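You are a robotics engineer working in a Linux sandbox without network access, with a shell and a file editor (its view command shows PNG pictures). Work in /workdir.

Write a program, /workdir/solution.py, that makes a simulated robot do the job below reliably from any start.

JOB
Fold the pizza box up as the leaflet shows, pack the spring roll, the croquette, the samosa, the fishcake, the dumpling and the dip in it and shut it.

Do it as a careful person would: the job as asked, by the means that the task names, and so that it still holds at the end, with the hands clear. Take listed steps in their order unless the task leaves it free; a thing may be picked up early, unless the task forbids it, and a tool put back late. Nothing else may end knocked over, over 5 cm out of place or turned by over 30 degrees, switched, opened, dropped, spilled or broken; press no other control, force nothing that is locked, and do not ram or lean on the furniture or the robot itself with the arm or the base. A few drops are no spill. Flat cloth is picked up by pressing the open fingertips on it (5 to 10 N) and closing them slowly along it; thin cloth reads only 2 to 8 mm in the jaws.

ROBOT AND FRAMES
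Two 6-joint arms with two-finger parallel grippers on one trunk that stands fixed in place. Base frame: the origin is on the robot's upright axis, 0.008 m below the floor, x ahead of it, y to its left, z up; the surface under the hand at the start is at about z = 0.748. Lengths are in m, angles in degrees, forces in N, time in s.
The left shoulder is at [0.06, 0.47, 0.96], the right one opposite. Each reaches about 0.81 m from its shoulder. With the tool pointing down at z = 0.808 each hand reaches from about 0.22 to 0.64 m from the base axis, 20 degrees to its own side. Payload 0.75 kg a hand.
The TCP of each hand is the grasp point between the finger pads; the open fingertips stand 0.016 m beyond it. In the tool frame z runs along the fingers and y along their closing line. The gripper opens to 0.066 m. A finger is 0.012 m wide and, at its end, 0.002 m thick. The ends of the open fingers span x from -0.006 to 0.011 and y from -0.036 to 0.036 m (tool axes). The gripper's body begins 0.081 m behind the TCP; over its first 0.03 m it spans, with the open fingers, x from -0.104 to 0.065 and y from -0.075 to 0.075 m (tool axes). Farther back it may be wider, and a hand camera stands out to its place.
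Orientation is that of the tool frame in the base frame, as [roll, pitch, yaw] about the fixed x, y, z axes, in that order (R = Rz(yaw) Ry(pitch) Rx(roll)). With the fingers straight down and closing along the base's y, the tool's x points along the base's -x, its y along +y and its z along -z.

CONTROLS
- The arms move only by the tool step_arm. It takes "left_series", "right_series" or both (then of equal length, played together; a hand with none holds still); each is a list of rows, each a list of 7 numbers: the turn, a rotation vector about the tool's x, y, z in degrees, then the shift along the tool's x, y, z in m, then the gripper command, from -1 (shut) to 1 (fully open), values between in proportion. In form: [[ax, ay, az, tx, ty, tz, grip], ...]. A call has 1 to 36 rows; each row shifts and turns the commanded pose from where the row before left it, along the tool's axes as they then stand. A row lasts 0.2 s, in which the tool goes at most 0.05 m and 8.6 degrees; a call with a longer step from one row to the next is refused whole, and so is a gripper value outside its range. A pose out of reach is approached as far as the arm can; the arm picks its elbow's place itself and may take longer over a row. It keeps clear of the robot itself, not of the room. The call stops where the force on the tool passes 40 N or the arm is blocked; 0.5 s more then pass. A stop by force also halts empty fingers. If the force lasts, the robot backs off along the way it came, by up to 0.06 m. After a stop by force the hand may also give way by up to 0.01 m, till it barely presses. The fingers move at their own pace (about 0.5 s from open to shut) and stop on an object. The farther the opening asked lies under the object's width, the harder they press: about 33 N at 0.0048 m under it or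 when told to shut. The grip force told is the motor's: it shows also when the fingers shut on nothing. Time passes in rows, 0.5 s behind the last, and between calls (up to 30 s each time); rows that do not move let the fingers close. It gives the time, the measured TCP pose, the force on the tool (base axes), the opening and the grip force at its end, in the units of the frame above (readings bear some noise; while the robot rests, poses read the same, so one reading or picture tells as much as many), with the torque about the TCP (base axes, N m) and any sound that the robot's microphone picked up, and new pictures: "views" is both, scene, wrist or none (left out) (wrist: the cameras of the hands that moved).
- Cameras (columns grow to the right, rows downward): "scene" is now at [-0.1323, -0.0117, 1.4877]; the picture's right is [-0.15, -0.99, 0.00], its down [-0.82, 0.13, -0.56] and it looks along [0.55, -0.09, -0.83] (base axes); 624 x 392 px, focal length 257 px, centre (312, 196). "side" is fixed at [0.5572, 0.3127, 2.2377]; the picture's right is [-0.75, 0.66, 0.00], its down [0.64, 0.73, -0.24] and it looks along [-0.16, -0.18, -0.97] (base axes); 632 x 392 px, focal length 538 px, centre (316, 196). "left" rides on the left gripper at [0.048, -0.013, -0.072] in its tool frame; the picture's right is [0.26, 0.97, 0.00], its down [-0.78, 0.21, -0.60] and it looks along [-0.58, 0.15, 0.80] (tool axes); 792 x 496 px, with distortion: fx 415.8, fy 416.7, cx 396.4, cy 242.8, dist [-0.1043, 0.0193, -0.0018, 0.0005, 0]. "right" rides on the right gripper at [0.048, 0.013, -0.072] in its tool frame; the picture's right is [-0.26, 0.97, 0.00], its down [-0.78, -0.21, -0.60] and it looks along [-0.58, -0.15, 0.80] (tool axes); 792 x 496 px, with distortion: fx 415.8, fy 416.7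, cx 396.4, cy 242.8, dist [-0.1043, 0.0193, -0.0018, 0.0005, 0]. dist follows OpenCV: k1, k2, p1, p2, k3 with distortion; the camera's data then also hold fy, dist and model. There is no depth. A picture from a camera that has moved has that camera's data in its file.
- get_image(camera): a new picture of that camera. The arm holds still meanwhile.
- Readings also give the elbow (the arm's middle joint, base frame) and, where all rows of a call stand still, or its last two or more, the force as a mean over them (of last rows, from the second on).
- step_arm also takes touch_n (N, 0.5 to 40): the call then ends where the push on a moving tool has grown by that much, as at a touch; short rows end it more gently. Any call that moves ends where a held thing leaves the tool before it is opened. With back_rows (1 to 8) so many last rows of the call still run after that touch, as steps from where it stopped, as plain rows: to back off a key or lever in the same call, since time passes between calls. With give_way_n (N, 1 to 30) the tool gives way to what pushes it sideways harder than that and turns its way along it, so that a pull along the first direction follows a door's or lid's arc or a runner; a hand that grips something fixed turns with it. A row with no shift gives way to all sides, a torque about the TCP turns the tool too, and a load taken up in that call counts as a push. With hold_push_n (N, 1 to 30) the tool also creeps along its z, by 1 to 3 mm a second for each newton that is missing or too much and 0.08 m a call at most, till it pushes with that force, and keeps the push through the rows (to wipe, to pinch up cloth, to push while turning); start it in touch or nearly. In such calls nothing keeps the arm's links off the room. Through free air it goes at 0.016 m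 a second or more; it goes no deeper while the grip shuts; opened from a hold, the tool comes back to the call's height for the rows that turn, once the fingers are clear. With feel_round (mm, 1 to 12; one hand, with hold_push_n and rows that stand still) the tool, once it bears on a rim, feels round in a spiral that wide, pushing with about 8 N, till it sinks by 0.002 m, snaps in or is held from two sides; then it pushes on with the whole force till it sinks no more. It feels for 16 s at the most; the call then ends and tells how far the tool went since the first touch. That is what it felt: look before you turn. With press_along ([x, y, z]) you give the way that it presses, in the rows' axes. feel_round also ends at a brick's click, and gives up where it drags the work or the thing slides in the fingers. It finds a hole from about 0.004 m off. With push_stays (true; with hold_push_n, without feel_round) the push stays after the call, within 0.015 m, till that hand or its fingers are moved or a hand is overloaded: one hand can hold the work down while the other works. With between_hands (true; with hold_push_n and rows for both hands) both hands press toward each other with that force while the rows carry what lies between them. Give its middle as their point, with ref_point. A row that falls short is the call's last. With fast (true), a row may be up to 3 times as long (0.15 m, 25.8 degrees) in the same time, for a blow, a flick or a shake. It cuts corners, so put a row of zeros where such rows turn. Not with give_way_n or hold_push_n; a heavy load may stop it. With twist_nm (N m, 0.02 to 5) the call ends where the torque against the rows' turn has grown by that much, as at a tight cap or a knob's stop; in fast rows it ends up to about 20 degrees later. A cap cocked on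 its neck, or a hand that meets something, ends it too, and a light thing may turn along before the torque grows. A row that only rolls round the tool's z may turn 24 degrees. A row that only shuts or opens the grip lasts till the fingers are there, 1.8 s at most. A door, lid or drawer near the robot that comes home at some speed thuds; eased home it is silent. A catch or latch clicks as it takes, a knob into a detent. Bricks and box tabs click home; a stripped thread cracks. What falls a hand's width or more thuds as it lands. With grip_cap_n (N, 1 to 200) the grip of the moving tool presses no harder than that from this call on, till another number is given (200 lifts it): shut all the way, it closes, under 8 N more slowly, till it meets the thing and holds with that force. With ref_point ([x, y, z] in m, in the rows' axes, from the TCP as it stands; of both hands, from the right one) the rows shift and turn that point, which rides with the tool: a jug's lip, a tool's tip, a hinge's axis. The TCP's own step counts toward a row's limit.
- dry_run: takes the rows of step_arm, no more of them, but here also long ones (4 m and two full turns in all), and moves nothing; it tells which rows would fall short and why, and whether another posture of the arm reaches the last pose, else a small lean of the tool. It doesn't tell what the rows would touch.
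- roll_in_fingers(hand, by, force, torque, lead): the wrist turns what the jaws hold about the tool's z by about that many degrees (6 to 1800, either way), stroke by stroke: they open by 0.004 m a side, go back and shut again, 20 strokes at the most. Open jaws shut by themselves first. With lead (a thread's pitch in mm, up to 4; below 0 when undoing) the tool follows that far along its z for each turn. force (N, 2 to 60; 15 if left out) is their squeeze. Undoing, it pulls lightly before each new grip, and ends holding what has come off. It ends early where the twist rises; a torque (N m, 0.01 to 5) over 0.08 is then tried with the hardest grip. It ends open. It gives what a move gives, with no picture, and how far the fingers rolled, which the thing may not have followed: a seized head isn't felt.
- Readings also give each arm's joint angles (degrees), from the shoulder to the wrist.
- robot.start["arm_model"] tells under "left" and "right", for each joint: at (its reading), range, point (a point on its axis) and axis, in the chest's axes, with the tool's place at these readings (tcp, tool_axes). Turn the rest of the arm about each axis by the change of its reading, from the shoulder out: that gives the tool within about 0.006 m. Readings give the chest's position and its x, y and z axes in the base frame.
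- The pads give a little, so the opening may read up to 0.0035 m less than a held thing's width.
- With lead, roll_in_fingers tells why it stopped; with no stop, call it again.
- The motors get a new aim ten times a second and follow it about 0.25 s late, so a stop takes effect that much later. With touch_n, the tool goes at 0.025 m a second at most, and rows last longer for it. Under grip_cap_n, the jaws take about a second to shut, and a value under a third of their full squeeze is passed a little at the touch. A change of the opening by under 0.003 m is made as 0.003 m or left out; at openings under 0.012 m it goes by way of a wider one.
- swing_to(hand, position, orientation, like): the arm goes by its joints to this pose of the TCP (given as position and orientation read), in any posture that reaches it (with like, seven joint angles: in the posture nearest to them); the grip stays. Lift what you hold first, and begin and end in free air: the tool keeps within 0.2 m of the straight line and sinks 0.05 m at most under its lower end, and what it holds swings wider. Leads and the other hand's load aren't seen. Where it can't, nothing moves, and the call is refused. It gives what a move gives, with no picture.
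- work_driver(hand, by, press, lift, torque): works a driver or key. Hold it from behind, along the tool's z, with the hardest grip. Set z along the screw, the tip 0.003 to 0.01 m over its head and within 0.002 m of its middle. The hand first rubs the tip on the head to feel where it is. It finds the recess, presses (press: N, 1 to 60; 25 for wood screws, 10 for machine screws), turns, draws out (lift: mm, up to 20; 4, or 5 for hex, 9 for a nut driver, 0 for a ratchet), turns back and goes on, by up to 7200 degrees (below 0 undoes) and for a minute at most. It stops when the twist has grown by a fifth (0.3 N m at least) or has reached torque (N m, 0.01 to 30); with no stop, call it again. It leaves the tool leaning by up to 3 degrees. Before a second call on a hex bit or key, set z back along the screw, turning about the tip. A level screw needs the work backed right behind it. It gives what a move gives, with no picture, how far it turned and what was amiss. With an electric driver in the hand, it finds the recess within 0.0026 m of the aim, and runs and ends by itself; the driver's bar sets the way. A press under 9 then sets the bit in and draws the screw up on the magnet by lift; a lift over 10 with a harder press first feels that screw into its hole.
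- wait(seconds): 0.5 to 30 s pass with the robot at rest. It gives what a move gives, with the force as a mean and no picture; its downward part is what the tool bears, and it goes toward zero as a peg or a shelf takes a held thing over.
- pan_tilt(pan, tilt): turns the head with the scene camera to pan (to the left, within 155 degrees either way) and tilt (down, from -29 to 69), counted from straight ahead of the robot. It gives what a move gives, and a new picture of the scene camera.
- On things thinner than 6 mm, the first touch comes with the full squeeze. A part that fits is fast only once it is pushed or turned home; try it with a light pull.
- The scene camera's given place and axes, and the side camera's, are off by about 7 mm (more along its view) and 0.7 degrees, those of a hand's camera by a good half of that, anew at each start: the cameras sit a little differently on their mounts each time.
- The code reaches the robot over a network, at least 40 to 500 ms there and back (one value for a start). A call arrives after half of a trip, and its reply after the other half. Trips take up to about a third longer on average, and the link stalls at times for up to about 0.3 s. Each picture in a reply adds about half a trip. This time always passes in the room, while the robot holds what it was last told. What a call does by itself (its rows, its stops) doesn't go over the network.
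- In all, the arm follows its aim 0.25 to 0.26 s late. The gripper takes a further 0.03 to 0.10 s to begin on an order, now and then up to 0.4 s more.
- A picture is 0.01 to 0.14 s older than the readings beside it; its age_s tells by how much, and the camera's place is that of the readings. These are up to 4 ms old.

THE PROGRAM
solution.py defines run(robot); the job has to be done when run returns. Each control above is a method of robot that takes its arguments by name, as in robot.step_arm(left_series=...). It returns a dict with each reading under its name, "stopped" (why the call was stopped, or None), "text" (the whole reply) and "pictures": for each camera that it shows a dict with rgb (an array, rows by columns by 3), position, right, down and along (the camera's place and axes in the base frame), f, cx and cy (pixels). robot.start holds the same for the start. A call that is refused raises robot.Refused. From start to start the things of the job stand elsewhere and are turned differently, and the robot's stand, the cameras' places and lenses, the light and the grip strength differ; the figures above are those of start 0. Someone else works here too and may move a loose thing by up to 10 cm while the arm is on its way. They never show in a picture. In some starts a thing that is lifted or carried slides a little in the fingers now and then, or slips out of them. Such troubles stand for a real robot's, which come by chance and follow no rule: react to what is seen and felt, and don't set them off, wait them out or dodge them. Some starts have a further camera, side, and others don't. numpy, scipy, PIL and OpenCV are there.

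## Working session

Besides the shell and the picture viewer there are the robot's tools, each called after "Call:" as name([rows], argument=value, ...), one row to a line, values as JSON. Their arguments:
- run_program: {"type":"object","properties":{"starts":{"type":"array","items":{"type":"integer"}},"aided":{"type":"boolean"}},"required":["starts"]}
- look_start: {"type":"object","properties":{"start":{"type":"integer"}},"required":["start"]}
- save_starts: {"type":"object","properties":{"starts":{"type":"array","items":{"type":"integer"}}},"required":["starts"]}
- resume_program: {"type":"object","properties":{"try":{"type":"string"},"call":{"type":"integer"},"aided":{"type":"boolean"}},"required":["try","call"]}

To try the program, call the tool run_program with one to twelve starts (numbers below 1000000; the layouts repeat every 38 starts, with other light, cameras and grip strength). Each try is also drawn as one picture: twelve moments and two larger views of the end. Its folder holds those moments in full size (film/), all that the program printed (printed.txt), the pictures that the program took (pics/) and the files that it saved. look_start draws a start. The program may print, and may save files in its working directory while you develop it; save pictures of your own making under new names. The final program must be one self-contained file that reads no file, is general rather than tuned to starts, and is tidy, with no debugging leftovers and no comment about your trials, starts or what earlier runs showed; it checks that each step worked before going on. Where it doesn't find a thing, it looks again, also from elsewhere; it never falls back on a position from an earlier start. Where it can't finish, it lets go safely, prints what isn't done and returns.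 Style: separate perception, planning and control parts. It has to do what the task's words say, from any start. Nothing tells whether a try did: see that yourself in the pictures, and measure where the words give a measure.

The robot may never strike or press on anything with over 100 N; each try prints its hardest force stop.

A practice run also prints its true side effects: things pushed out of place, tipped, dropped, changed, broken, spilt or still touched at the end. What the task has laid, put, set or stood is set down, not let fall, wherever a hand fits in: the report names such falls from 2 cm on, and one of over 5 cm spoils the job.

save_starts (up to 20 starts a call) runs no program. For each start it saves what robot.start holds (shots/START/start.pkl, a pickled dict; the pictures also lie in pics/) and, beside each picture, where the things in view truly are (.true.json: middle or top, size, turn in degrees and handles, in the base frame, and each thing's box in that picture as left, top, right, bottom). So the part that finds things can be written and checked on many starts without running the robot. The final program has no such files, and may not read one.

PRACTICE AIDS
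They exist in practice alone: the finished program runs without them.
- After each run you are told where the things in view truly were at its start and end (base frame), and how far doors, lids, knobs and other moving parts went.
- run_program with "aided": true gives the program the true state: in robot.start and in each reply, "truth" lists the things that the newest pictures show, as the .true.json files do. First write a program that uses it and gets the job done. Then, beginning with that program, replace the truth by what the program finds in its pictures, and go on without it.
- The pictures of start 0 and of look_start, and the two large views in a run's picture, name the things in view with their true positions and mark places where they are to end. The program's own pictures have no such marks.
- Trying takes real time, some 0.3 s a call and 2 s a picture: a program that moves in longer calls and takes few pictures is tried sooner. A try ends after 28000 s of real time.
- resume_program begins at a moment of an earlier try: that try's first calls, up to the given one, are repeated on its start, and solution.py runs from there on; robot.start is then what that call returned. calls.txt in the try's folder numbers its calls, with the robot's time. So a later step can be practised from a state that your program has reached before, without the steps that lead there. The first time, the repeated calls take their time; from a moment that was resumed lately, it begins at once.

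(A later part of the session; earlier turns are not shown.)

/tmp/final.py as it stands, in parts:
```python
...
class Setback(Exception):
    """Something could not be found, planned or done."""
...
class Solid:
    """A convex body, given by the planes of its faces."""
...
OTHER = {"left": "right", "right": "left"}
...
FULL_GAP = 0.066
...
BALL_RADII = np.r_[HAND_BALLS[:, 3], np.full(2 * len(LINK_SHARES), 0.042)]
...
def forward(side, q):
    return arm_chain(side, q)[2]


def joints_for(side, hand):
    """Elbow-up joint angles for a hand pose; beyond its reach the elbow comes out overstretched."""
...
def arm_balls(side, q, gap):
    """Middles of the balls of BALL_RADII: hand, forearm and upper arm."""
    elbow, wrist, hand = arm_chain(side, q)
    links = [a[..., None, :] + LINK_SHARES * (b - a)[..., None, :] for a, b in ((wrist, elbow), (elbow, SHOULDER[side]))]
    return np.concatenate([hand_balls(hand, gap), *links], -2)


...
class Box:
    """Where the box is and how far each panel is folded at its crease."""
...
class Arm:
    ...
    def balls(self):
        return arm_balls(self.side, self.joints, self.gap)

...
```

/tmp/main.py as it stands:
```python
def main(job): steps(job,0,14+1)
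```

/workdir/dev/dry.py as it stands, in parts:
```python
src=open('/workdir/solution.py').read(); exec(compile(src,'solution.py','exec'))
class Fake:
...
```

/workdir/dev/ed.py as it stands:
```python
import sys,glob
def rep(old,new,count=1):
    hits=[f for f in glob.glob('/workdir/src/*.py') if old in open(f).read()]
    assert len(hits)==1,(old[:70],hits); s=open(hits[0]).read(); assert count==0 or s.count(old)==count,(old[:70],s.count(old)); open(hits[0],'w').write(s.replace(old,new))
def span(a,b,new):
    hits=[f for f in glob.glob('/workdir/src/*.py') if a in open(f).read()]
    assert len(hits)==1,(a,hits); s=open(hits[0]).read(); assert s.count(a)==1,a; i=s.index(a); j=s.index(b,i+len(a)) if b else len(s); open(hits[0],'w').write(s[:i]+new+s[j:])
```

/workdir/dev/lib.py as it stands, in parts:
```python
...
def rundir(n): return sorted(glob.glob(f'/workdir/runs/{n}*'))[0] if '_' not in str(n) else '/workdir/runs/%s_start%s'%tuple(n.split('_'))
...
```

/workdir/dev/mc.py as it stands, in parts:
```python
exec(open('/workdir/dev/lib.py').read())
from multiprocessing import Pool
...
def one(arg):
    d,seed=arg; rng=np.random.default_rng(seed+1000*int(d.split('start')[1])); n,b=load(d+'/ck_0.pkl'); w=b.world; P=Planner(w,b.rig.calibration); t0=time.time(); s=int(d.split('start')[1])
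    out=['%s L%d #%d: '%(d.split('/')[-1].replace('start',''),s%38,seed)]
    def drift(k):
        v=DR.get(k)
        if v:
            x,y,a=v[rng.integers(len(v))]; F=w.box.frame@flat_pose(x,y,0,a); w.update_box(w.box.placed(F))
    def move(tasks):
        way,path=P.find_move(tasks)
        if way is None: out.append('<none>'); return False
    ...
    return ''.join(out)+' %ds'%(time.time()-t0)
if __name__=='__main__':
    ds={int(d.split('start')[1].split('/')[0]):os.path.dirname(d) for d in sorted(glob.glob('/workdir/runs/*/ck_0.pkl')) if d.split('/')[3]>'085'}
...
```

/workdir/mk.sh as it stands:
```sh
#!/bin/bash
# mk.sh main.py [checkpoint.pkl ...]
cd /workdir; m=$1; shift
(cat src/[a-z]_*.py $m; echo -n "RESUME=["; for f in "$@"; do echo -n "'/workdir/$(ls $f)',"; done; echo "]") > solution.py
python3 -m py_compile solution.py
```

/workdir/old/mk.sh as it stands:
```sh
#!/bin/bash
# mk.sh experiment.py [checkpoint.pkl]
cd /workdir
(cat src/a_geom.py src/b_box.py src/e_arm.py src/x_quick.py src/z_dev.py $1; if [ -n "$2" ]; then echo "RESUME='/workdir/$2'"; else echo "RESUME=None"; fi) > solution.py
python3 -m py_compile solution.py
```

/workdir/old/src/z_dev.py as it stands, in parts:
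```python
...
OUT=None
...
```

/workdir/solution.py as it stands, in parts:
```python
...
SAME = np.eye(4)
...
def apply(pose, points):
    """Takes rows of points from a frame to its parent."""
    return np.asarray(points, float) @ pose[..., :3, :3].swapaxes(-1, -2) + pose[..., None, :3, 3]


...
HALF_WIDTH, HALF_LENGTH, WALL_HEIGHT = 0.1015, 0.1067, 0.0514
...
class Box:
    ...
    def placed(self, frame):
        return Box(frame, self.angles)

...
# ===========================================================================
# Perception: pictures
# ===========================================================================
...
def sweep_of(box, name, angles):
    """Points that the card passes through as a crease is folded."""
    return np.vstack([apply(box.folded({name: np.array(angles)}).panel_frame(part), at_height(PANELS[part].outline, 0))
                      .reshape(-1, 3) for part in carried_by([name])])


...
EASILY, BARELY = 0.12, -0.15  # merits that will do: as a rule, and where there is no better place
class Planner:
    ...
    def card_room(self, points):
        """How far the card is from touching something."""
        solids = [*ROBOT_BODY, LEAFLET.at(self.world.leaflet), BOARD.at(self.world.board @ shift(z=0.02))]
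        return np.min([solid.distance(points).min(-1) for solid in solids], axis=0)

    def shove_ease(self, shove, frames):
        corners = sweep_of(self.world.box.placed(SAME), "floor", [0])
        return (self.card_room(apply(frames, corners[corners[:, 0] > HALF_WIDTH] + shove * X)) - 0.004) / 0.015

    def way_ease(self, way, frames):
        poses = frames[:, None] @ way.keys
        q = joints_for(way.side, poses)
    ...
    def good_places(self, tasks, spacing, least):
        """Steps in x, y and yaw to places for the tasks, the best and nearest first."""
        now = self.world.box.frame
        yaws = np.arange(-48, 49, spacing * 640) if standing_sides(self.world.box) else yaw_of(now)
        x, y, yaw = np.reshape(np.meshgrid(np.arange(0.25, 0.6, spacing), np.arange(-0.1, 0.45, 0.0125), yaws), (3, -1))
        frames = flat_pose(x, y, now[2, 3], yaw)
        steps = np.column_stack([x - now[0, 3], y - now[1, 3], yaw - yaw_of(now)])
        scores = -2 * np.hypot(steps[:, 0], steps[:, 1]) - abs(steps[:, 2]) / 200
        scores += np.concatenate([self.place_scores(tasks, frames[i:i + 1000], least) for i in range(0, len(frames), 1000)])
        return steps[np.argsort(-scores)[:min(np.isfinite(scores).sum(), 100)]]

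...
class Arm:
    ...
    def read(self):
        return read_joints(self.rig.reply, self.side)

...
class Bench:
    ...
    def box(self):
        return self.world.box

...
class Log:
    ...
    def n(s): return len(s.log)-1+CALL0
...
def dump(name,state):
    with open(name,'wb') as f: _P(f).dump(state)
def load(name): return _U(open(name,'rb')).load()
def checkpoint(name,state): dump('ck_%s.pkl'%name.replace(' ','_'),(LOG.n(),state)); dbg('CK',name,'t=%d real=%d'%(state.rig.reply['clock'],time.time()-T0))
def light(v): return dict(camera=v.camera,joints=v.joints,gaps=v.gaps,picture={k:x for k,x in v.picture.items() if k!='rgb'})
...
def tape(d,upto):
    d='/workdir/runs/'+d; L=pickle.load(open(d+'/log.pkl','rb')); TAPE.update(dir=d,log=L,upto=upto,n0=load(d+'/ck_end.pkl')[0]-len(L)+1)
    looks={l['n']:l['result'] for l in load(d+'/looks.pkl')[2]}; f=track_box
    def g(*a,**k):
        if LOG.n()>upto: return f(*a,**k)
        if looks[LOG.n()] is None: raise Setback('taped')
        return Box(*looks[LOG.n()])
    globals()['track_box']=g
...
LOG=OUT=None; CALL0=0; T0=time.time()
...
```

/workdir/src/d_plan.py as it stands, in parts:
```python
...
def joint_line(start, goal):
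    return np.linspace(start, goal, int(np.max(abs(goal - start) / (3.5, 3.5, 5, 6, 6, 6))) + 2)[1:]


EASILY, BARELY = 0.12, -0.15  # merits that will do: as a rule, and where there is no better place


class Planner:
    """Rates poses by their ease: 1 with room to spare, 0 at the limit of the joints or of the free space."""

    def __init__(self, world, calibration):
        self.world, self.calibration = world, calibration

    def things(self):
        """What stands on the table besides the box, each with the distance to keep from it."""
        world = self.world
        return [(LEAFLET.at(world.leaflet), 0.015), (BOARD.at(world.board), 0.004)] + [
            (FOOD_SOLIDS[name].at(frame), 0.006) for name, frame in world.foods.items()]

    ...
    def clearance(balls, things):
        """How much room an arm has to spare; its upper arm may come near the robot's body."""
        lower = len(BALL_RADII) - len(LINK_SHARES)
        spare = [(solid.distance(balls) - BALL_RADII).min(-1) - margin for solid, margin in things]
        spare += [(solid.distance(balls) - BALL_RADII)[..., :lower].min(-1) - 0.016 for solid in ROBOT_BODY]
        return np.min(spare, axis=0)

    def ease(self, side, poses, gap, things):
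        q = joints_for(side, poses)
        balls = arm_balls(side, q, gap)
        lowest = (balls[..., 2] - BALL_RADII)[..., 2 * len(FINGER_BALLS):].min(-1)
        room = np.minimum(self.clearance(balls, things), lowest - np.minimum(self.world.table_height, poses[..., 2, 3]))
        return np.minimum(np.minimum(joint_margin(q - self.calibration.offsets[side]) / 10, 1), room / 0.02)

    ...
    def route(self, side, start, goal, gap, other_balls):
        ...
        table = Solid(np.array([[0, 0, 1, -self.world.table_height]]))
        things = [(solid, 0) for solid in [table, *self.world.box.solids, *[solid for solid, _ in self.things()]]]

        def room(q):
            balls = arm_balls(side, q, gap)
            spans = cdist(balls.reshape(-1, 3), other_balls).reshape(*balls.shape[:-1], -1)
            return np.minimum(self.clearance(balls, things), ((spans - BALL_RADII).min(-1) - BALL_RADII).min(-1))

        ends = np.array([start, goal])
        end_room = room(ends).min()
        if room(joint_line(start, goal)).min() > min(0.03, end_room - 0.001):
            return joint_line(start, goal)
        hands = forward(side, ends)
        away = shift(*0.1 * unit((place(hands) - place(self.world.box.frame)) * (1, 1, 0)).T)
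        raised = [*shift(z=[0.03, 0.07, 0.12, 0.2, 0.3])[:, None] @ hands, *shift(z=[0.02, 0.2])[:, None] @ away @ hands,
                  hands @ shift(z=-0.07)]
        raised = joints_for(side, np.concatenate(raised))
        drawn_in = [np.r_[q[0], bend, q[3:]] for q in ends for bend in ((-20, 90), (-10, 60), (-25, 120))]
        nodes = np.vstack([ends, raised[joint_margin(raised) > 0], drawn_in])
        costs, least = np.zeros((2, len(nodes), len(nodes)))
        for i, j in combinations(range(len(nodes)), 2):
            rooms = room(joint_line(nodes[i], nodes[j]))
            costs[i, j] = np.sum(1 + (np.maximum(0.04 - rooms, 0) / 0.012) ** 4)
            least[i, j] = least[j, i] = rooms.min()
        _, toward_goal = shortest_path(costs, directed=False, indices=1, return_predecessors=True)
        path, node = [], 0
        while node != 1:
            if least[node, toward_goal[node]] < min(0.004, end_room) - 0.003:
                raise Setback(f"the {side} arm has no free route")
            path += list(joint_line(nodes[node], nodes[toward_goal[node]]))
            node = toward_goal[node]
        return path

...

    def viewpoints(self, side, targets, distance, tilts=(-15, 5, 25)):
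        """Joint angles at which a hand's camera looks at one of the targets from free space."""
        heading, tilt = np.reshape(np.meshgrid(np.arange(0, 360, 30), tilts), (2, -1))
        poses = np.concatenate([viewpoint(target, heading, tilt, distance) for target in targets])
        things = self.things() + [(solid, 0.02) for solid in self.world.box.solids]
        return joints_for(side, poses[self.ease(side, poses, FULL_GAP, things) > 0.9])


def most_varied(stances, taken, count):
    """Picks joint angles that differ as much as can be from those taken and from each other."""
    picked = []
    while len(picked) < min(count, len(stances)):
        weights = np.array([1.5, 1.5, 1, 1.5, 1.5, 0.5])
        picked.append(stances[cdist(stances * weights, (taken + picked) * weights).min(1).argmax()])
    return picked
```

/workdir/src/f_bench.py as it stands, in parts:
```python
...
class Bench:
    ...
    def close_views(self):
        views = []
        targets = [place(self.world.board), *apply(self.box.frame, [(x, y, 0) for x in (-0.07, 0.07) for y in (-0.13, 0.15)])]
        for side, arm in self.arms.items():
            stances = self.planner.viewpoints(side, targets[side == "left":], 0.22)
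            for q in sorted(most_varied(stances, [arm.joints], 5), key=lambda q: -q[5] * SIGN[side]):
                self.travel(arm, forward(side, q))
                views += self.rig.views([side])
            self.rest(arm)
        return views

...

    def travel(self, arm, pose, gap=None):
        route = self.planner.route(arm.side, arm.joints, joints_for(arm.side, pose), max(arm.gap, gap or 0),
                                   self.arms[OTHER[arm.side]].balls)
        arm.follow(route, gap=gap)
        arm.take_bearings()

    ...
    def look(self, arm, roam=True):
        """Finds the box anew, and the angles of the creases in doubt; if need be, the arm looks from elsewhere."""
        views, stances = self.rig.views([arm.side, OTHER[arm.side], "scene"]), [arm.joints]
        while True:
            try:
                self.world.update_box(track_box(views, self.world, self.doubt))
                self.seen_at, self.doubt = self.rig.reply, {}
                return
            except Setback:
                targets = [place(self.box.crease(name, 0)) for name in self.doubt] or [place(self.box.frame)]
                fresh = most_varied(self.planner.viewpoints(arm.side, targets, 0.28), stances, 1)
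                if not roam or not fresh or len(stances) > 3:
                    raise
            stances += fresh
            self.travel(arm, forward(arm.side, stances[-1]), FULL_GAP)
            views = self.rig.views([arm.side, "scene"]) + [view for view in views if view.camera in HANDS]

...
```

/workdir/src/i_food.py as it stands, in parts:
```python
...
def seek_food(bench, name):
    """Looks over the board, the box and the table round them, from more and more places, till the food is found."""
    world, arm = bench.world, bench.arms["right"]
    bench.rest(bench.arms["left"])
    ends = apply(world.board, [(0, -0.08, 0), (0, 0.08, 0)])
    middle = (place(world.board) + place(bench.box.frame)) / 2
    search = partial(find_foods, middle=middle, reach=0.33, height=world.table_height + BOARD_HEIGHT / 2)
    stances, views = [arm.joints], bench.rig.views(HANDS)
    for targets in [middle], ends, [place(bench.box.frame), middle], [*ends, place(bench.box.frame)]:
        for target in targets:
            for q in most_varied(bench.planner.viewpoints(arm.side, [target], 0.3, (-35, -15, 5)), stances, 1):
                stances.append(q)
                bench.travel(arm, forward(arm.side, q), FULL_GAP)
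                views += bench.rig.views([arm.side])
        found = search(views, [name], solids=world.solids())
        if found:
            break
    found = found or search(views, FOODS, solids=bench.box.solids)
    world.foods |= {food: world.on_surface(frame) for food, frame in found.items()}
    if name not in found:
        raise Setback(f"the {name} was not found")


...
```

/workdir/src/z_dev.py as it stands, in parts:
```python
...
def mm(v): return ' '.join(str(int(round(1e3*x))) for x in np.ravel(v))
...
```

View /tmp/m.png

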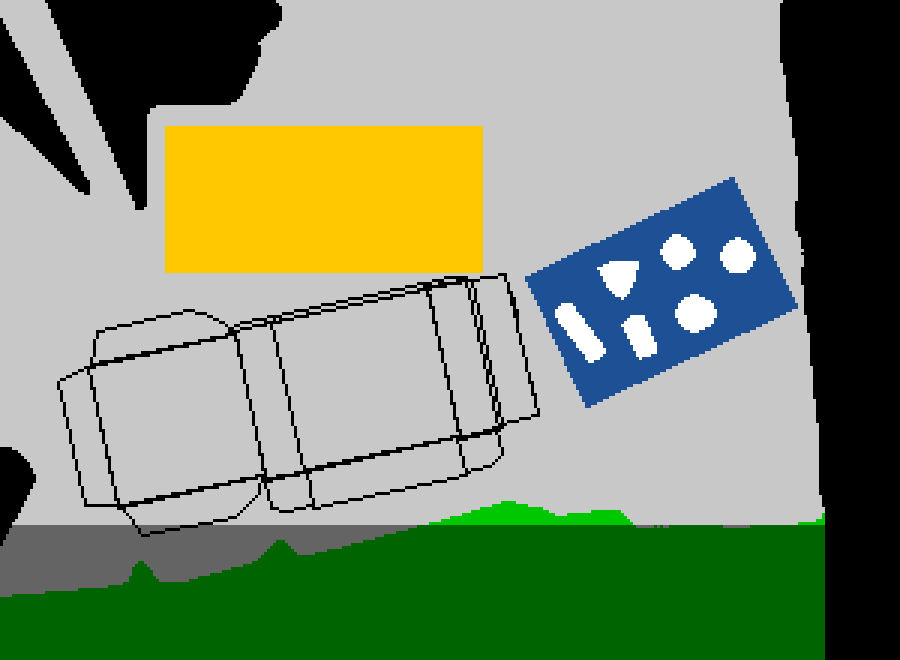

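```bash
cd /workdir && python3 - <<'E'
exec(open('dev/ed.py').read())
rep('''    def shove_ease(self, shove, frames):
        corners = sweep_of(self.world.box.placed(SAME), "floor", [0])
        return (self.card_room(apply(frames, corners[corners[:, 0] > HALF_WIDTH] + shove * X)) - 0.004) / 0.015
''','''    def shove_ease(self, shove, frames):
        """Want of room beyond the box speaks against a place, but does not rule it out."""
        corners = sweep_of(self.world.box.placed(SAME), "floor", [0])
        room = self.card_room(apply(frames, corners[corners[:, 0] > HALF_WIDTH] + shove * X))
        return np.maximum((room - 0.004) / 0.015, 0.9 * BARELY)
''')
rep("np.arange(-0.1, 0.45, 0.0125)","np.arange(-0.1, 0.5, 0.0125)")
E
cat > dev/replay.py <<'E'
exec(open('/workdir/dev/lib.py').read())
from multiprocessing import Pool
class Fake:
    class Refused(Exception): pass
    def __getattr__(s,n): raise SystemExit
def one(d):
    global LOG,OUT,CALL0
    src=open(d+'/solution.py').read(); G={'__name__':'sol'}; exec(compile(src,d,'exec'),G); os.makedirs('/tmp/rp/'+d[-12:],exist_ok=True); os.chdir('/tmp/rp/'+d[-12:])
    f=Fake(); f.start=pickle.load(open(d+'/log.pkl','rb'))[0][2]|{'pictures':{}}; G['cv2'].imwrite=lambda *a:0
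    G['OUT']=open('out.txt','w'); G['LOG']=G['Log'](f); G['CALL0'],job=G['load'](d+'/ck_0.pkl'); G['tape'](d.split('/')[-1],G['load'](d+'/ck_end.pkl')[0]); R=[]
    r0=G['Planner'].route
    def route(s,side,start,goal,gap,other):
        w=s.world; R.append((G['LOG'].n(),side,start,goal,gap,other,w.box.frame,w.box.angles,dict(w.foods))); return r0(s,side,start,goal,gap,other)
    G['Planner'].route=route; G['checkpoint']=G['save']=lambda *a:0
    try: G['steps'](job,1)
    except BaseException as e: print(d,repr(e)[:80])
    pickle.dump(R,open(d+'/routes.pkl','wb')); return d,len(R),G['LOG'].n(),open('out.txt').read().count('differs')
if __name__=='__main__':
    for r in Pool(2,maxtasksperchild=1).imap(one,[rundir(a) for a in sys.argv[1:]]): print(*r,flush=True)
E
pkill -f dev/mc.py; OMP_NUM_THREADS=1 timeout 570 python3 dev/replay.py 101_410 101_402 101_403 101_404 101_406 101_408 101_409 101_411 101_412 101_414
```

```text
/workdir/runs/101_start402 AssertionError((863, 'wait', 'step_arm'))
Trying to fold the wings in: the left arm was stopped in row 24 (left hand): the force on the tool passed its limit at 42 N (the readings are from after the stop); the commanded pose is now the measured one
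/workdir/runs/101_start410 57 1058 0
/workdir/runs/101_start402 45 863 15
/workdir/runs/101_start403 57 998 59
/workdir/runs/101_start404 51 1011 0
/workdir/runs/101_start406 47 929 0
Trying to fold the sides up: the left arm was stopped in row 2 (left hand): the force on the tool passed its limit at 40 N (the readings are from after the stop); the commanded pose is now the measured one
/workdir/runs/101_start408 53 1002 0
Trying to roll the front wall over: the inner wall slipped out of the jaws
Trying to roll the front wall over: taped
Trying to roll the front wall over: taped
/workdir/runs/101_start409 67 1109 31
/workdir/runs/101_start411 47 875 0
/workdir/runs/101_start412 48 935 0
Trying to fold the sides up: the left arm was stopped in row 2 (left hand): the force on the tool passed its limit at 40 N (the readings are from after the stop); the commanded pose is now the measured one
/workdir/runs/101_start414 AssertionError((775, 'step_arm', 'wait'))
/workdir/runs/101_start414 43 775 5
```

```bash
cd /workdir && python3 - <<'E'
exec(open('dev/ed.py').read())
rep('''        ends = np.array([start, goal])
        end_room = room(ends).min()
        if room(joint_line(start, goal)).min() > min(0.03, end_room - 0.001):
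            return joint_line(start, goal)
        hands = forward(side, ends)
''','''        if room(joint_line(start, goal)).min() > 0.03:
            return joint_line(start, goal)
        ends = np.array([start, goal])
        hands, least_room = forward(side, ends), min(0.004, *room(ends)) - 0.003
''')
rep('''        costs, least = np.zeros((2, len(nodes), len(nodes)))
        for i, j in combinations(range(len(nodes)), 2):
            rooms = room(joint_line(nodes[i], nodes[j]))
            costs[i, j] = np.sum(1 + (np.maximum(0.04 - rooms, 0) / 0.012) ** 4)
            least[i, j] = least[j, i] = rooms.min()
        _, toward_goal = shortest_path(costs, directed=False, indices=1, return_predecessors=True)
        path, node = [], 0
        while node != 1:
            if least[node, toward_goal[node]] < min(0.004, end_room) - 0.003:
                raise Setback(f"the {side} arm has no free route")
''','''        costs = np.zeros((len(nodes), len(nodes)))
        for i, j in combinations(range(len(nodes)), 2):
            rooms = room(joint_line(nodes[i], nodes[j]))
            if rooms.min() > least_room:
                costs[i, j] = np.sum(1 + (np.maximum(0.04 - rooms, 0) / 0.012) ** 4)
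        _, toward_goal = shortest_path(costs, directed=False, indices=1, return_predecessors=True)
        if toward_goal[0] < 0:
            raise Setback(f"the {side} arm has no free route")
        path, node = [], 0
        while node != 1:
''')
E
cat > dev/routes.py <<'E'
exec(open('/workdir/dev/lib.py').read())
from multiprocessing import Pool
src=open('/workdir/old/src_101/d_plan.py').read(); G=dict(globals()); exec(src[src.index('class Planner'):src.index('def most_varied')],G)
def one(d):
    n,b=load(d+'/ck_0.pkl'); w=b.world; out=[]; tot=np.zeros((2,3))
    for n,side,start,goal,gap,other,F,A,foods in pickle.load(open(d+'/routes.pkl','rb')):
        w.box=Box(F,A); w.foods=foods; P=Planner(w,b.rig.calibration); things=[(s,0) for s in [Solid(np.array([[0,0,1,-w.table_height]])),*w.box.solids,*[s for s,_ in P.things()]]]; res=[]
        for Q in G['Planner'](w,b.rig.calibration),P:
            t=time.time()
            try: q=np.vstack([start,Q.route(side,start,goal,gap,other)])
            except Setback: res.append((999,0,0,0)); continue
            t=time.time()-t; q=np.vstack([np.linspace(a,c,4)[:-1] for a,c in zip(q,q[1:])]+[goal]); balls=arm_balls(side,q,gap); r=np.minimum(P.clearance(balls,things),((cdist(balls.reshape(-1,3),other).reshape(*balls.shape[:-1],-1)-BALL_RADII).min(-1)-BALL_RADII).min(-1))
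            ds=np.linalg.norm(np.diff(balls,axis=0),axis=-1).max(1); res.append((1e3*ds[r[1:]<0.015].sum(),len(q)//3,t,1e3*r.min()))
        tot+=np.array(res)[:,:3]
        if max(res[0][0],res[1][0])>60 and abs(res[0][0]-res[1][0])>15 or res[1][0]>120 or res[1][1]>res[0][1]+12: out.append('  %d %s old %d/%d/%.0f new %d/%d/%.0f ends %s'%(n,side[0],*np.array(res)[:,[0,1,3]].ravel(),mm(r[[0,-1]])))
    return '\n'.join([d[-12:]+' '+str(tot.round(1).ravel())]+out)
if __name__=='__main__':
    for r in Pool(2).imap(one,[os.path.dirname(f) for f in sorted(glob.glob('/workdir/runs/*/routes.pkl'))]): print(r,flush=True)
E
OMP_NUM_THREADS=1 timeout 570 python3 dev/routes.py
```

```text
101_start402 [ 23.5 867.    0.6  11.6 880.    2.2]
101_start403 [ 182.6 1264.     0.8  162.4 1283.     2.5]
  993 l old 176/14/-29 new 152/22/-29 ends -29 78
101_start404 [ 179.7 1063.     1.   187.6 1078.     2.1]
  1006 l old 162/15/-31 new 175/23/-31 ends -31 81
101_start406 [ 11.6 969.    1.2  11.6 974.    2.2]
101_start408 [  27.6 1100.     1.4   11.6 1111.     2.5]
101_start409 [  82.8 1558.     0.8   34.8 1573.     2.3]
101_start410 [ 373.4 1334.     1.8   55.4 1360.     3.5]
  665 l old 349/36/-10 new 43/52/-10 ends 33 -10
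101_start411 [ 35.8 980.    1.3  11.6 988.    2.4]
101_start412 [ 58.3 965.    1.1  11.6 972.    2.3]
101_start414 [ 29.9 921.    0.7  11.6 930.    2.6]
```

```bash
cd /workdir && python3 - <<'E'
exec(open('dev/ed.py').read())
rep('''            balls = arm_balls(side, q, gap)
            spans = cdist(balls.reshape(-1, 3), other_balls).reshape(*balls.shape[:-1], -1)
            return np.minimum(self.clearance(balls, things), ((spans - BALL_RADII).min(-1) - BALL_RADII).min(-1))
''','''            balls = arm_balls(side, q, gap)
            return np.minimum(self.clearance(balls, things), between_arms(balls, other_balls))
''')
rep('''EASILY, BARELY = 0.12''','''def between_arms(balls, other_balls):
    spans = cdist(balls.reshape(-1, 3), other_balls).reshape(*balls.shape[:-1], len(other_balls))
    return ((spans - BALL_RADII).min(-1) - BALL_RADII).min(-1)


EASILY, BARELY = 0.12''')
rep('''    def viewpoints(self, side, targets, distance, tilts=(-15, 5, 25)):''','''    def viewpoints(self, side, other_balls, targets, distance, tilts):''')
rep('''        return joints_for(side, poses[self.ease(side, poses, FULL_GAP, things) > 0.9])
''','''        q = joints_for(side, poses)
        return q[(self.ease(side, poses, FULL_GAP, things) > 0.9) & (between_arms(arm_balls(side, q, FULL_GAP), other_balls) > 0.04)]
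''')
rep('''stances = self.planner.viewpoints(side, targets[side == "left":], 0.22)''','''stances = self.viewpoints(arm, targets[side == "left":], 0.22)''')
rep('''self.planner.viewpoints(arm.side, targets, 0.28)''','''self.viewpoints(arm, targets, 0.28)''')
rep('''bench.planner.viewpoints(arm.side, [target], 0.3, (-35, -15, 5))''','''bench.viewpoints(arm, [target], 0.3, (-35, -15, 5))''')
rep('''    def travel(self, arm, pose, gap=None):''','''    def viewpoints(self, arm, targets, distance, tilts=(-15, 5, 25)):
        return self.planner.viewpoints(arm.side, self.arms[OTHER[arm.side]].balls, targets, distance, tilts)

    def travel(self, arm, pose, gap=None):''')
E
grep -n "viewpoints(" src/*.py | cut -c1-160; OMP_NUM_THREADS=1 timeout 570 python3 dev/reg2.py "'front wall' in l['ranges'] or (sum(l['angles'][n] for n in BACK)>10 and 'lid' not in l['ranges'])" 101_start41 101_start409 100_start344
```

```text
src/d_plan.py:513:    def viewpoints(self, side, other_balls, targets, distance, tilts):
src/f_bench.py:66:            stances = self.viewpoints(arm, targets[side == "left":], 0.22)
src/f_bench.py:76:    def viewpoints(self, arm, targets, distance, tilts=(-15, 5, 25)):
src/f_bench.py:77:        return self.planner.viewpoints(arm.side, self.arms[OTHER[arm.side]].balls, targets, distance, tilts)
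src/f_bench.py:104:                fresh = most_varied(self.viewpoints(arm, targets, 0.28), stances, 1)
src/i_food.py:37:            for q in most_varied(bench.viewpoints(arm, [target], 0.3, (-35, -15, 5)), stances, 1):Traceback (most recent call last):
  File "/workdir/dev/reg2.py", line 15, in <module>
    J=[(d,i) for g in sys.argv[2:] for d in sorted(glob.glob('/workdir/runs/'+g+'*')) for i,l in enumerate(load(d+'/looks.pkl')[2]) if eval(sys.argv[1])]
                                                                                                                                       ~~~~^^^^^^^^^^^^^
  File "<string>", line 1, in <module>
  File "<string>", line 1, in <genexpr>
NameError: name 'l' is not defined
```

```bash
cd /workdir && ls && wc -l src/* && cat st.sh final.sh && ls runs 2>/dev/null | tail -20
```

```text
__pycache__
calls.py
dev
final.sh
fr.sh
mk.sh
mont.py
old
out.sh
ov.sh
pics
runs
seg.sh
shots
solution.py
src
st.sh
start0
summ.py
   168 src/a_geom.py
   256 src/b_model.py
   543 src/c_see.py
   530 src/d_plan.py
   102 src/d_zfood.py
   224 src/e_arm.py
   238 src/f_bench.py
   227 src/g_fold.py
    72 src/h_lid.py
   119 src/i_food.py
   106 src/j_shut.py
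    36 src/y_run.py
   113 src/z_dev.py
  2734 total
#!/bin/bash
# st.sh first last [run_start ...]
cd /workdir; a=$1; echo "def main(job): steps(job,$1,$2+1)" > /tmp/main.py; shift; shift; cks=""
for r in "$@"; do d=runs/${r%_*}_start${r#*_}; cks="$cks $d/ck_$((a-1)).pkl"; echo -n "$d "; grep "CK $((a-1)) " $d/out.txt; done
./mk.sh /tmp/main.py $cks
#!/bin/bash
cd /workdir; cat src/[a-y]_*.py | grep -v "#DBG" > ${1:-solution.py}; python3 -m py_compile ${1:-solution.py}
python3 - ${1:-solution.py} <<'P'
import ast,re,sys
s=open(sys.argv[1]).read(); t=ast.parse(s); names=set()
for n in ast.walk(t):
    if isinstance(n,(ast.FunctionDef,ast.ClassDef)): names.add(n.name)
    elif isinstance(n,ast.Name) and isinstance(n.ctx,ast.Store): names.add(n.id)
    elif isinstance(n,ast.alias): names.add(n.asname or n.name)
    elif isinstance(n,ast.arg): names.add(n.arg)
    elif isinstance(n,ast.Attribute) and isinstance(n.ctx,ast.Store): names.add(n.attr)
print('unused:',[n for n in sorted(names) if len(re.findall(r'\b%s\b'%n,s))<2])
for f in ast.walk(t):
    if isinstance(f,ast.FunctionDef):
        st={n.id for n in ast.walk(f) if isinstance(n,ast.Name) and isinstance(n.ctx,ast.Store)}|{a.arg for a in f.args.args}; ld={n.id for n in ast.walk(f) if isinstance(n,ast.Name) and isinstance(n.ctx,ast.Load)}
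        if st-ld-{'_','self'}: print('unused local',f.name,st-ld-{'_','self'})
print(len(s.splitlines()),'lines; longest',max(map(len,s.splitlines())),'; debris',re.findall(r'dbg|snap\(|SCORES|truth|pickle|open\(',s))
P
100_start346
100_start347
100_start353
100_start358
100_start359
100_start360
100_start361
100_start379
101_start395
101_start402
101_start403
101_start404
101_start406
101_start408
101_start409
101_start410
101_start411
101_start412
101_start413
101_start414
```

```bash
cd /workdir && diff -r old/src_101 src | head -400; cat dev/reg2.py
```

```text
diff -r old/src_101/c_see.py src/c_see.py
513a514,517
> def near_present(box, names, within):
>     return {name: (max(box.angles[name] - within, 0), box.angles[name] + within) for name in names}
> 
> 
516,518c520,523
<     def fit(metres, degrees):
<         guess = search_place(views, world.box, set(PANELS) - carried_by(ranges), metres, degrees)
<         return fit_box(views, world, search_angles(views, guess, ranges), loose)
---
>     def fit(metres, degrees, sought=ranges, handicap=0.0):
>         guess = search_place(views, world.box, set(PANELS) - carried_by(sought), metres, degrees)
>         box, share, support = fit_box(views, world, search_angles(views, guess, sought), loose)
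>         return box, share - handicap, support
522a528,531
>     if "front wall" in ranges:  # it may have fallen back flat
>         fits.append(fit(0.018, 6, dict.fromkeys(FRONT, (0, 12))))
>     if lid_is_up and "lid" not in ranges:  # it may have been brushed
>         fits.append(fit(0.018, 6, ranges | near_present(world.box, BACK, 30), 0.05))
diff -r old/src_101/d_plan.py src/d_plan.py
193c193
<     """Ways to take the box by a side, clear of the lid; while no side stands, to press on the blank."""
---
>     """Groups of ways to move the box: taking it by a side, clear of the lid, or, till the ears are in, pressing on it."""
195,197c195,198
<     return [way for name in standing_sides(box) for way in carry_ways(name)
<             if min((solid.distance(hand_balls(way.keys, way.gap)) - HAND_BALLS[:, 3]).min() for solid in lid) > 0.01
<             ] or slide_ways()
---
>     carries = [way for name in standing_sides(box) for way in carry_ways(name)
>                if min((solid.distance(hand_balls(way.keys, way.gap)) - HAND_BALLS[:, 3]).min() for solid in lid) > 0.01]
>     slides = slide_ways() if max(box.angles[ear] for ear in EARS) < STANDING else []
>     return [ways for ways in (carries, slides) if ways]
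334a336,340
> def between_arms(balls, other_balls):
>     spans = cdist(balls.reshape(-1, 3), other_balls).reshape(*balls.shape[:-1], len(other_balls))
>     return ((spans - BALL_RADII).min(-1) - BALL_RADII).min(-1)
> 
> 
373a380
>         """Want of room beyond the box speaks against a place, but does not rule it out."""
375c382,383
<         return (self.card_room(apply(frames, corners[corners[:, 0] > HALF_WIDTH] + shove * X)) - 0.004) / 0.015
---
>         room = self.card_room(apply(frames, corners[corners[:, 0] > HALF_WIDTH] + shove * X))
>         return np.maximum((room - 0.004) / 0.015, 0.9 * BARELY)
440c448
<     def good_places(self, tasks, spacing, least):
---
>     def good_places(self, tasks, spacing, least, may_turn):
443,444c451,452
<         yaws = np.arange(-48, 49, spacing * 640) if standing_sides(self.world.box) else yaw_of(now)
<         x, y, yaw = np.reshape(np.meshgrid(np.arange(0.25, 0.6, spacing), np.arange(-0.1, 0.45, 0.0125), yaws), (3, -1))
---
>         yaws = np.arange(-48, 49, spacing * 640) if may_turn else yaw_of(now)
>         x, y, yaw = np.reshape(np.meshgrid(np.arange(0.25, 0.6, spacing), np.arange(-0.1, 0.5, 0.0125), yaws), (3, -1))
453,454c461
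<         now, ways = self.world.box.frame, moving_ways(self.world.box)
<         even = np.linspace(0, 1, 11)
---
>         now, even = self.world.box.frame, np.linspace(0, 1, 11)
457,458c464,465
<         for spacing, least in (0.0125, EASILY), (0.00625, BARELY):
<             for step, timing in product(self.good_places(tasks, spacing, least + 0.1), timings):
---
>         for (spacing, least), ways in product([(0.0125, EASILY), (0.00625, BARELY)], moving_ways(self.world.box)):
>             for step, timing in product(self.good_places(tasks, spacing, least + 0.1, ways != slide_ways()), timings):
475,476c482
<             spans = cdist(balls.reshape(-1, 3), other_balls).reshape(*balls.shape[:-1], -1)
<             return np.minimum(self.clearance(balls, things), ((spans - BALL_RADII).min(-1) - BALL_RADII).min(-1))
---
>             return np.minimum(self.clearance(balls, things), between_arms(balls, other_balls))
478,480c484
<         ends = np.array([start, goal])
<         end_room = room(ends).min()
<         if room(joint_line(start, goal)).min() > min(0.03, end_room - 0.001):
---
>         if room(joint_line(start, goal)).min() > 0.03:
482c486,487
<         hands = forward(side, ends)
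---
>         ends = np.array([start, goal])
>         hands, least_room = forward(side, ends), min(0.004, *room(ends)) - 0.003
489c494
<         costs, least = np.zeros((2, len(nodes), len(nodes)))
---
>         costs = np.zeros((len(nodes), len(nodes)))
492,493c497,498
<             costs[i, j] = np.sum(1 + (np.maximum(0.04 - rooms, 0) / 0.012) ** 4)
<             least[i, j] = least[j, i] = rooms.min()
---
>             if rooms.min() > least_room:
>                 costs[i, j] = np.sum(1 + (np.maximum(0.04 - rooms, 0) / 0.012) ** 4)
494a500,501
>         if toward_goal[0] < 0:
>             raise Setback(f"the {side} arm has no free route")
497,498d503
<             if least[node, toward_goal[node]] < min(0.004, end_room) - 0.003:
<                 raise Setback(f"the {side} arm has no free route")
508c513
<     def viewpoints(self, side, targets, distance, tilts=(-15, 5, 25)):
---
>     def viewpoints(self, side, other_balls, targets, distance, tilts):
513c518,519
<         return joints_for(side, poses[self.ease(side, poses, FULL_GAP, things) > 0.9])
---
>         q = joints_for(side, poses)
>         return q[(self.ease(side, poses, FULL_GAP, things) > 0.9) & (between_arms(arm_balls(side, q, FULL_GAP), other_balls) > 0.04)]
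diff -r old/src_101/f_bench.py src/f_bench.py
66c66
<             stances = self.planner.viewpoints(side, targets[side == "left":], 0.22)
---
>             stances = self.viewpoints(arm, targets[side == "left":], 0.22)
75a76,78
>     def viewpoints(self, arm, targets, distance, tilts=(-15, 5, 25)):
>         return self.planner.viewpoints(arm.side, self.arms[OTHER[arm.side]].balls, targets, distance, tilts)
> 
101c104
<                 fresh = most_varied(self.planner.viewpoints(arm.side, targets, 0.28), stances, 1)
---
>                 fresh = most_varied(self.viewpoints(arm, targets, 0.28), stances, 1)
209c212
<         """Slides the box to a place that suits the tasks: by a side if one stands, else by pressing on the blank."""
---
>         """Slides the box to a place that suits the tasks, holding it by a side or pressing on its floor."""
211d213
<         sides = standing_sides(self.box)
214a217
>         sides = [] if way in slide_ways() else standing_sides(self.box)
diff -r old/src_101/g_fold.py src/g_fold.py
133c133
<     bench.slip_under(arm, pose([-0.222, -0.207], 0.005, [32, 38]), 0.4, -3.2)
---
>     bench.slip_under(arm, pose([-0.222, -0.205], 0.005, [32, 38]), 0.4, -3.2)
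diff -r old/src_101/h_lid.py src/h_lid.py
5,8d4
< def near_present(box, names, within):
<     return {name: (max(box.angles[name] - within, 0), box.angles[name] + within) for name in names}
< 
< 
diff -r old/src_101/i_food.py src/i_food.py
37c37
<             for q in most_varied(bench.planner.viewpoints(arm.side, [target], 0.3, (-35, -15, 5)), stances, 1):
---
>             for q in most_varied(bench.viewpoints(arm, [target], 0.3, (-35, -15, 5)), stances, 1):
exec(open('/workdir/dev/lib.py').read())
from multiprocessing import Pool
_fb=fit_box; SH=[]
def fit_box(*a,**k):
    r=_fb(*a,**k); SH.append('%.2f(%s)'%(r[1],','.join('%d'%r[0].angles[n] for n in a[3]))); return r
def one(a):
    d,i=a; cal,w,looks=load(d+'/looks.pkl'); l=looks[i]; w.box=Box(l['frame'],l['angles']); views=[revive(d,v,cal) for v in l['views']]; SH.clear(); t=time.time()
    try: b=track_box(views,w,l['ranges'])
    except Setback as e: return d,i,'FAIL '+str(e)+('' if l['result'] is None else ' NEW'),list(SH),time.time()-t
    if l['result'] is None: bad='now ok'
    else:
        o=Box(*l['result']); bad=' '.join('%s=%d/%d'%(short(n),b.angles[n],o.angles[n]) for n in PANELS if abs(b.angles[n]-o.angles[n])>4)+('' if is_near(b.frame,o.frame,0.003,1.5) else ' pos '+mm(place(b.frame)-place(o.frame)))
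    return d,i,bad,list(SH),time.time()-t
if __name__=='__main__':
    J=[(d,i) for g in sys.argv[2:] for d in sorted(glob.glob('/workdir/runs/'+g+'*')) for i,l in enumerate(load(d+'/looks.pkl')[2]) if eval(sys.argv[1])]
    print(len(J)); T=[]
    for d,i,bad,sh,t in Pool(2).imap(one,J):
        T.append(t)
        if bad: print(d.split('/')[-1].replace('start',''),i,bad,*sh,flush=True)
    print('time %.1f'%np.mean(T))
```

```bash
cd /workdir && (OMP_NUM_THREADS=1 timeout 570 python3 dev/reg2.py "'front wall' in l['ranges'] or (l['angles']['lid']+l['angles']['back wall']>10 and 'lid' not in l['ranges'])" 101_start41 101_start409 100_start344 2>&1 | tail -60)
```

```text
93
101_410 42 l=7/3 0.71(33,7) 0.71(33,5) 0.74(33,3)
101_410 44 now ok 0.70(29,13) 0.70(29,13) 0.67(35,0)
101_410 45 bw=2/14 l=34/22 0.31(30,12) 0.76(13,23) 0.84(2,34)
101_410 49 l=29/24 0.68(7,23) 0.69(7,24) 0.74(7,29) 0.69(7,24)
101_409 46 now ok 0.70(95,18,54) 0.68(94,23,20) 0.95(0,-1,3)
101_409 47 now ok 0.68(90,88,90) 0.67(91,93,90) 0.95(0,-2,3)
101_409 48 now ok 0.64(90,60,16) 0.64(90,60,16) 0.94(0,0,1)
101_409 49 now ok 0.64(93,91,90) 0.64(93,91,90) 0.95(0,0,1)
101_409 50 now ok 0.71(90,51,23) 0.71(90,55,34) 0.95(0,-1,3)
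101_409 51 now ok 0.66(90,68,6) 0.68(96,5,80) 0.93(0,-1,3)
101_409 52 now ok 0.65(88,70,7) 0.65(88,70,7) 0.94(0,0,0)
101_409 53 now ok 0.62(89,25,58) 0.62(89,25,58) 0.94(0,0,0)
time 2.6
```

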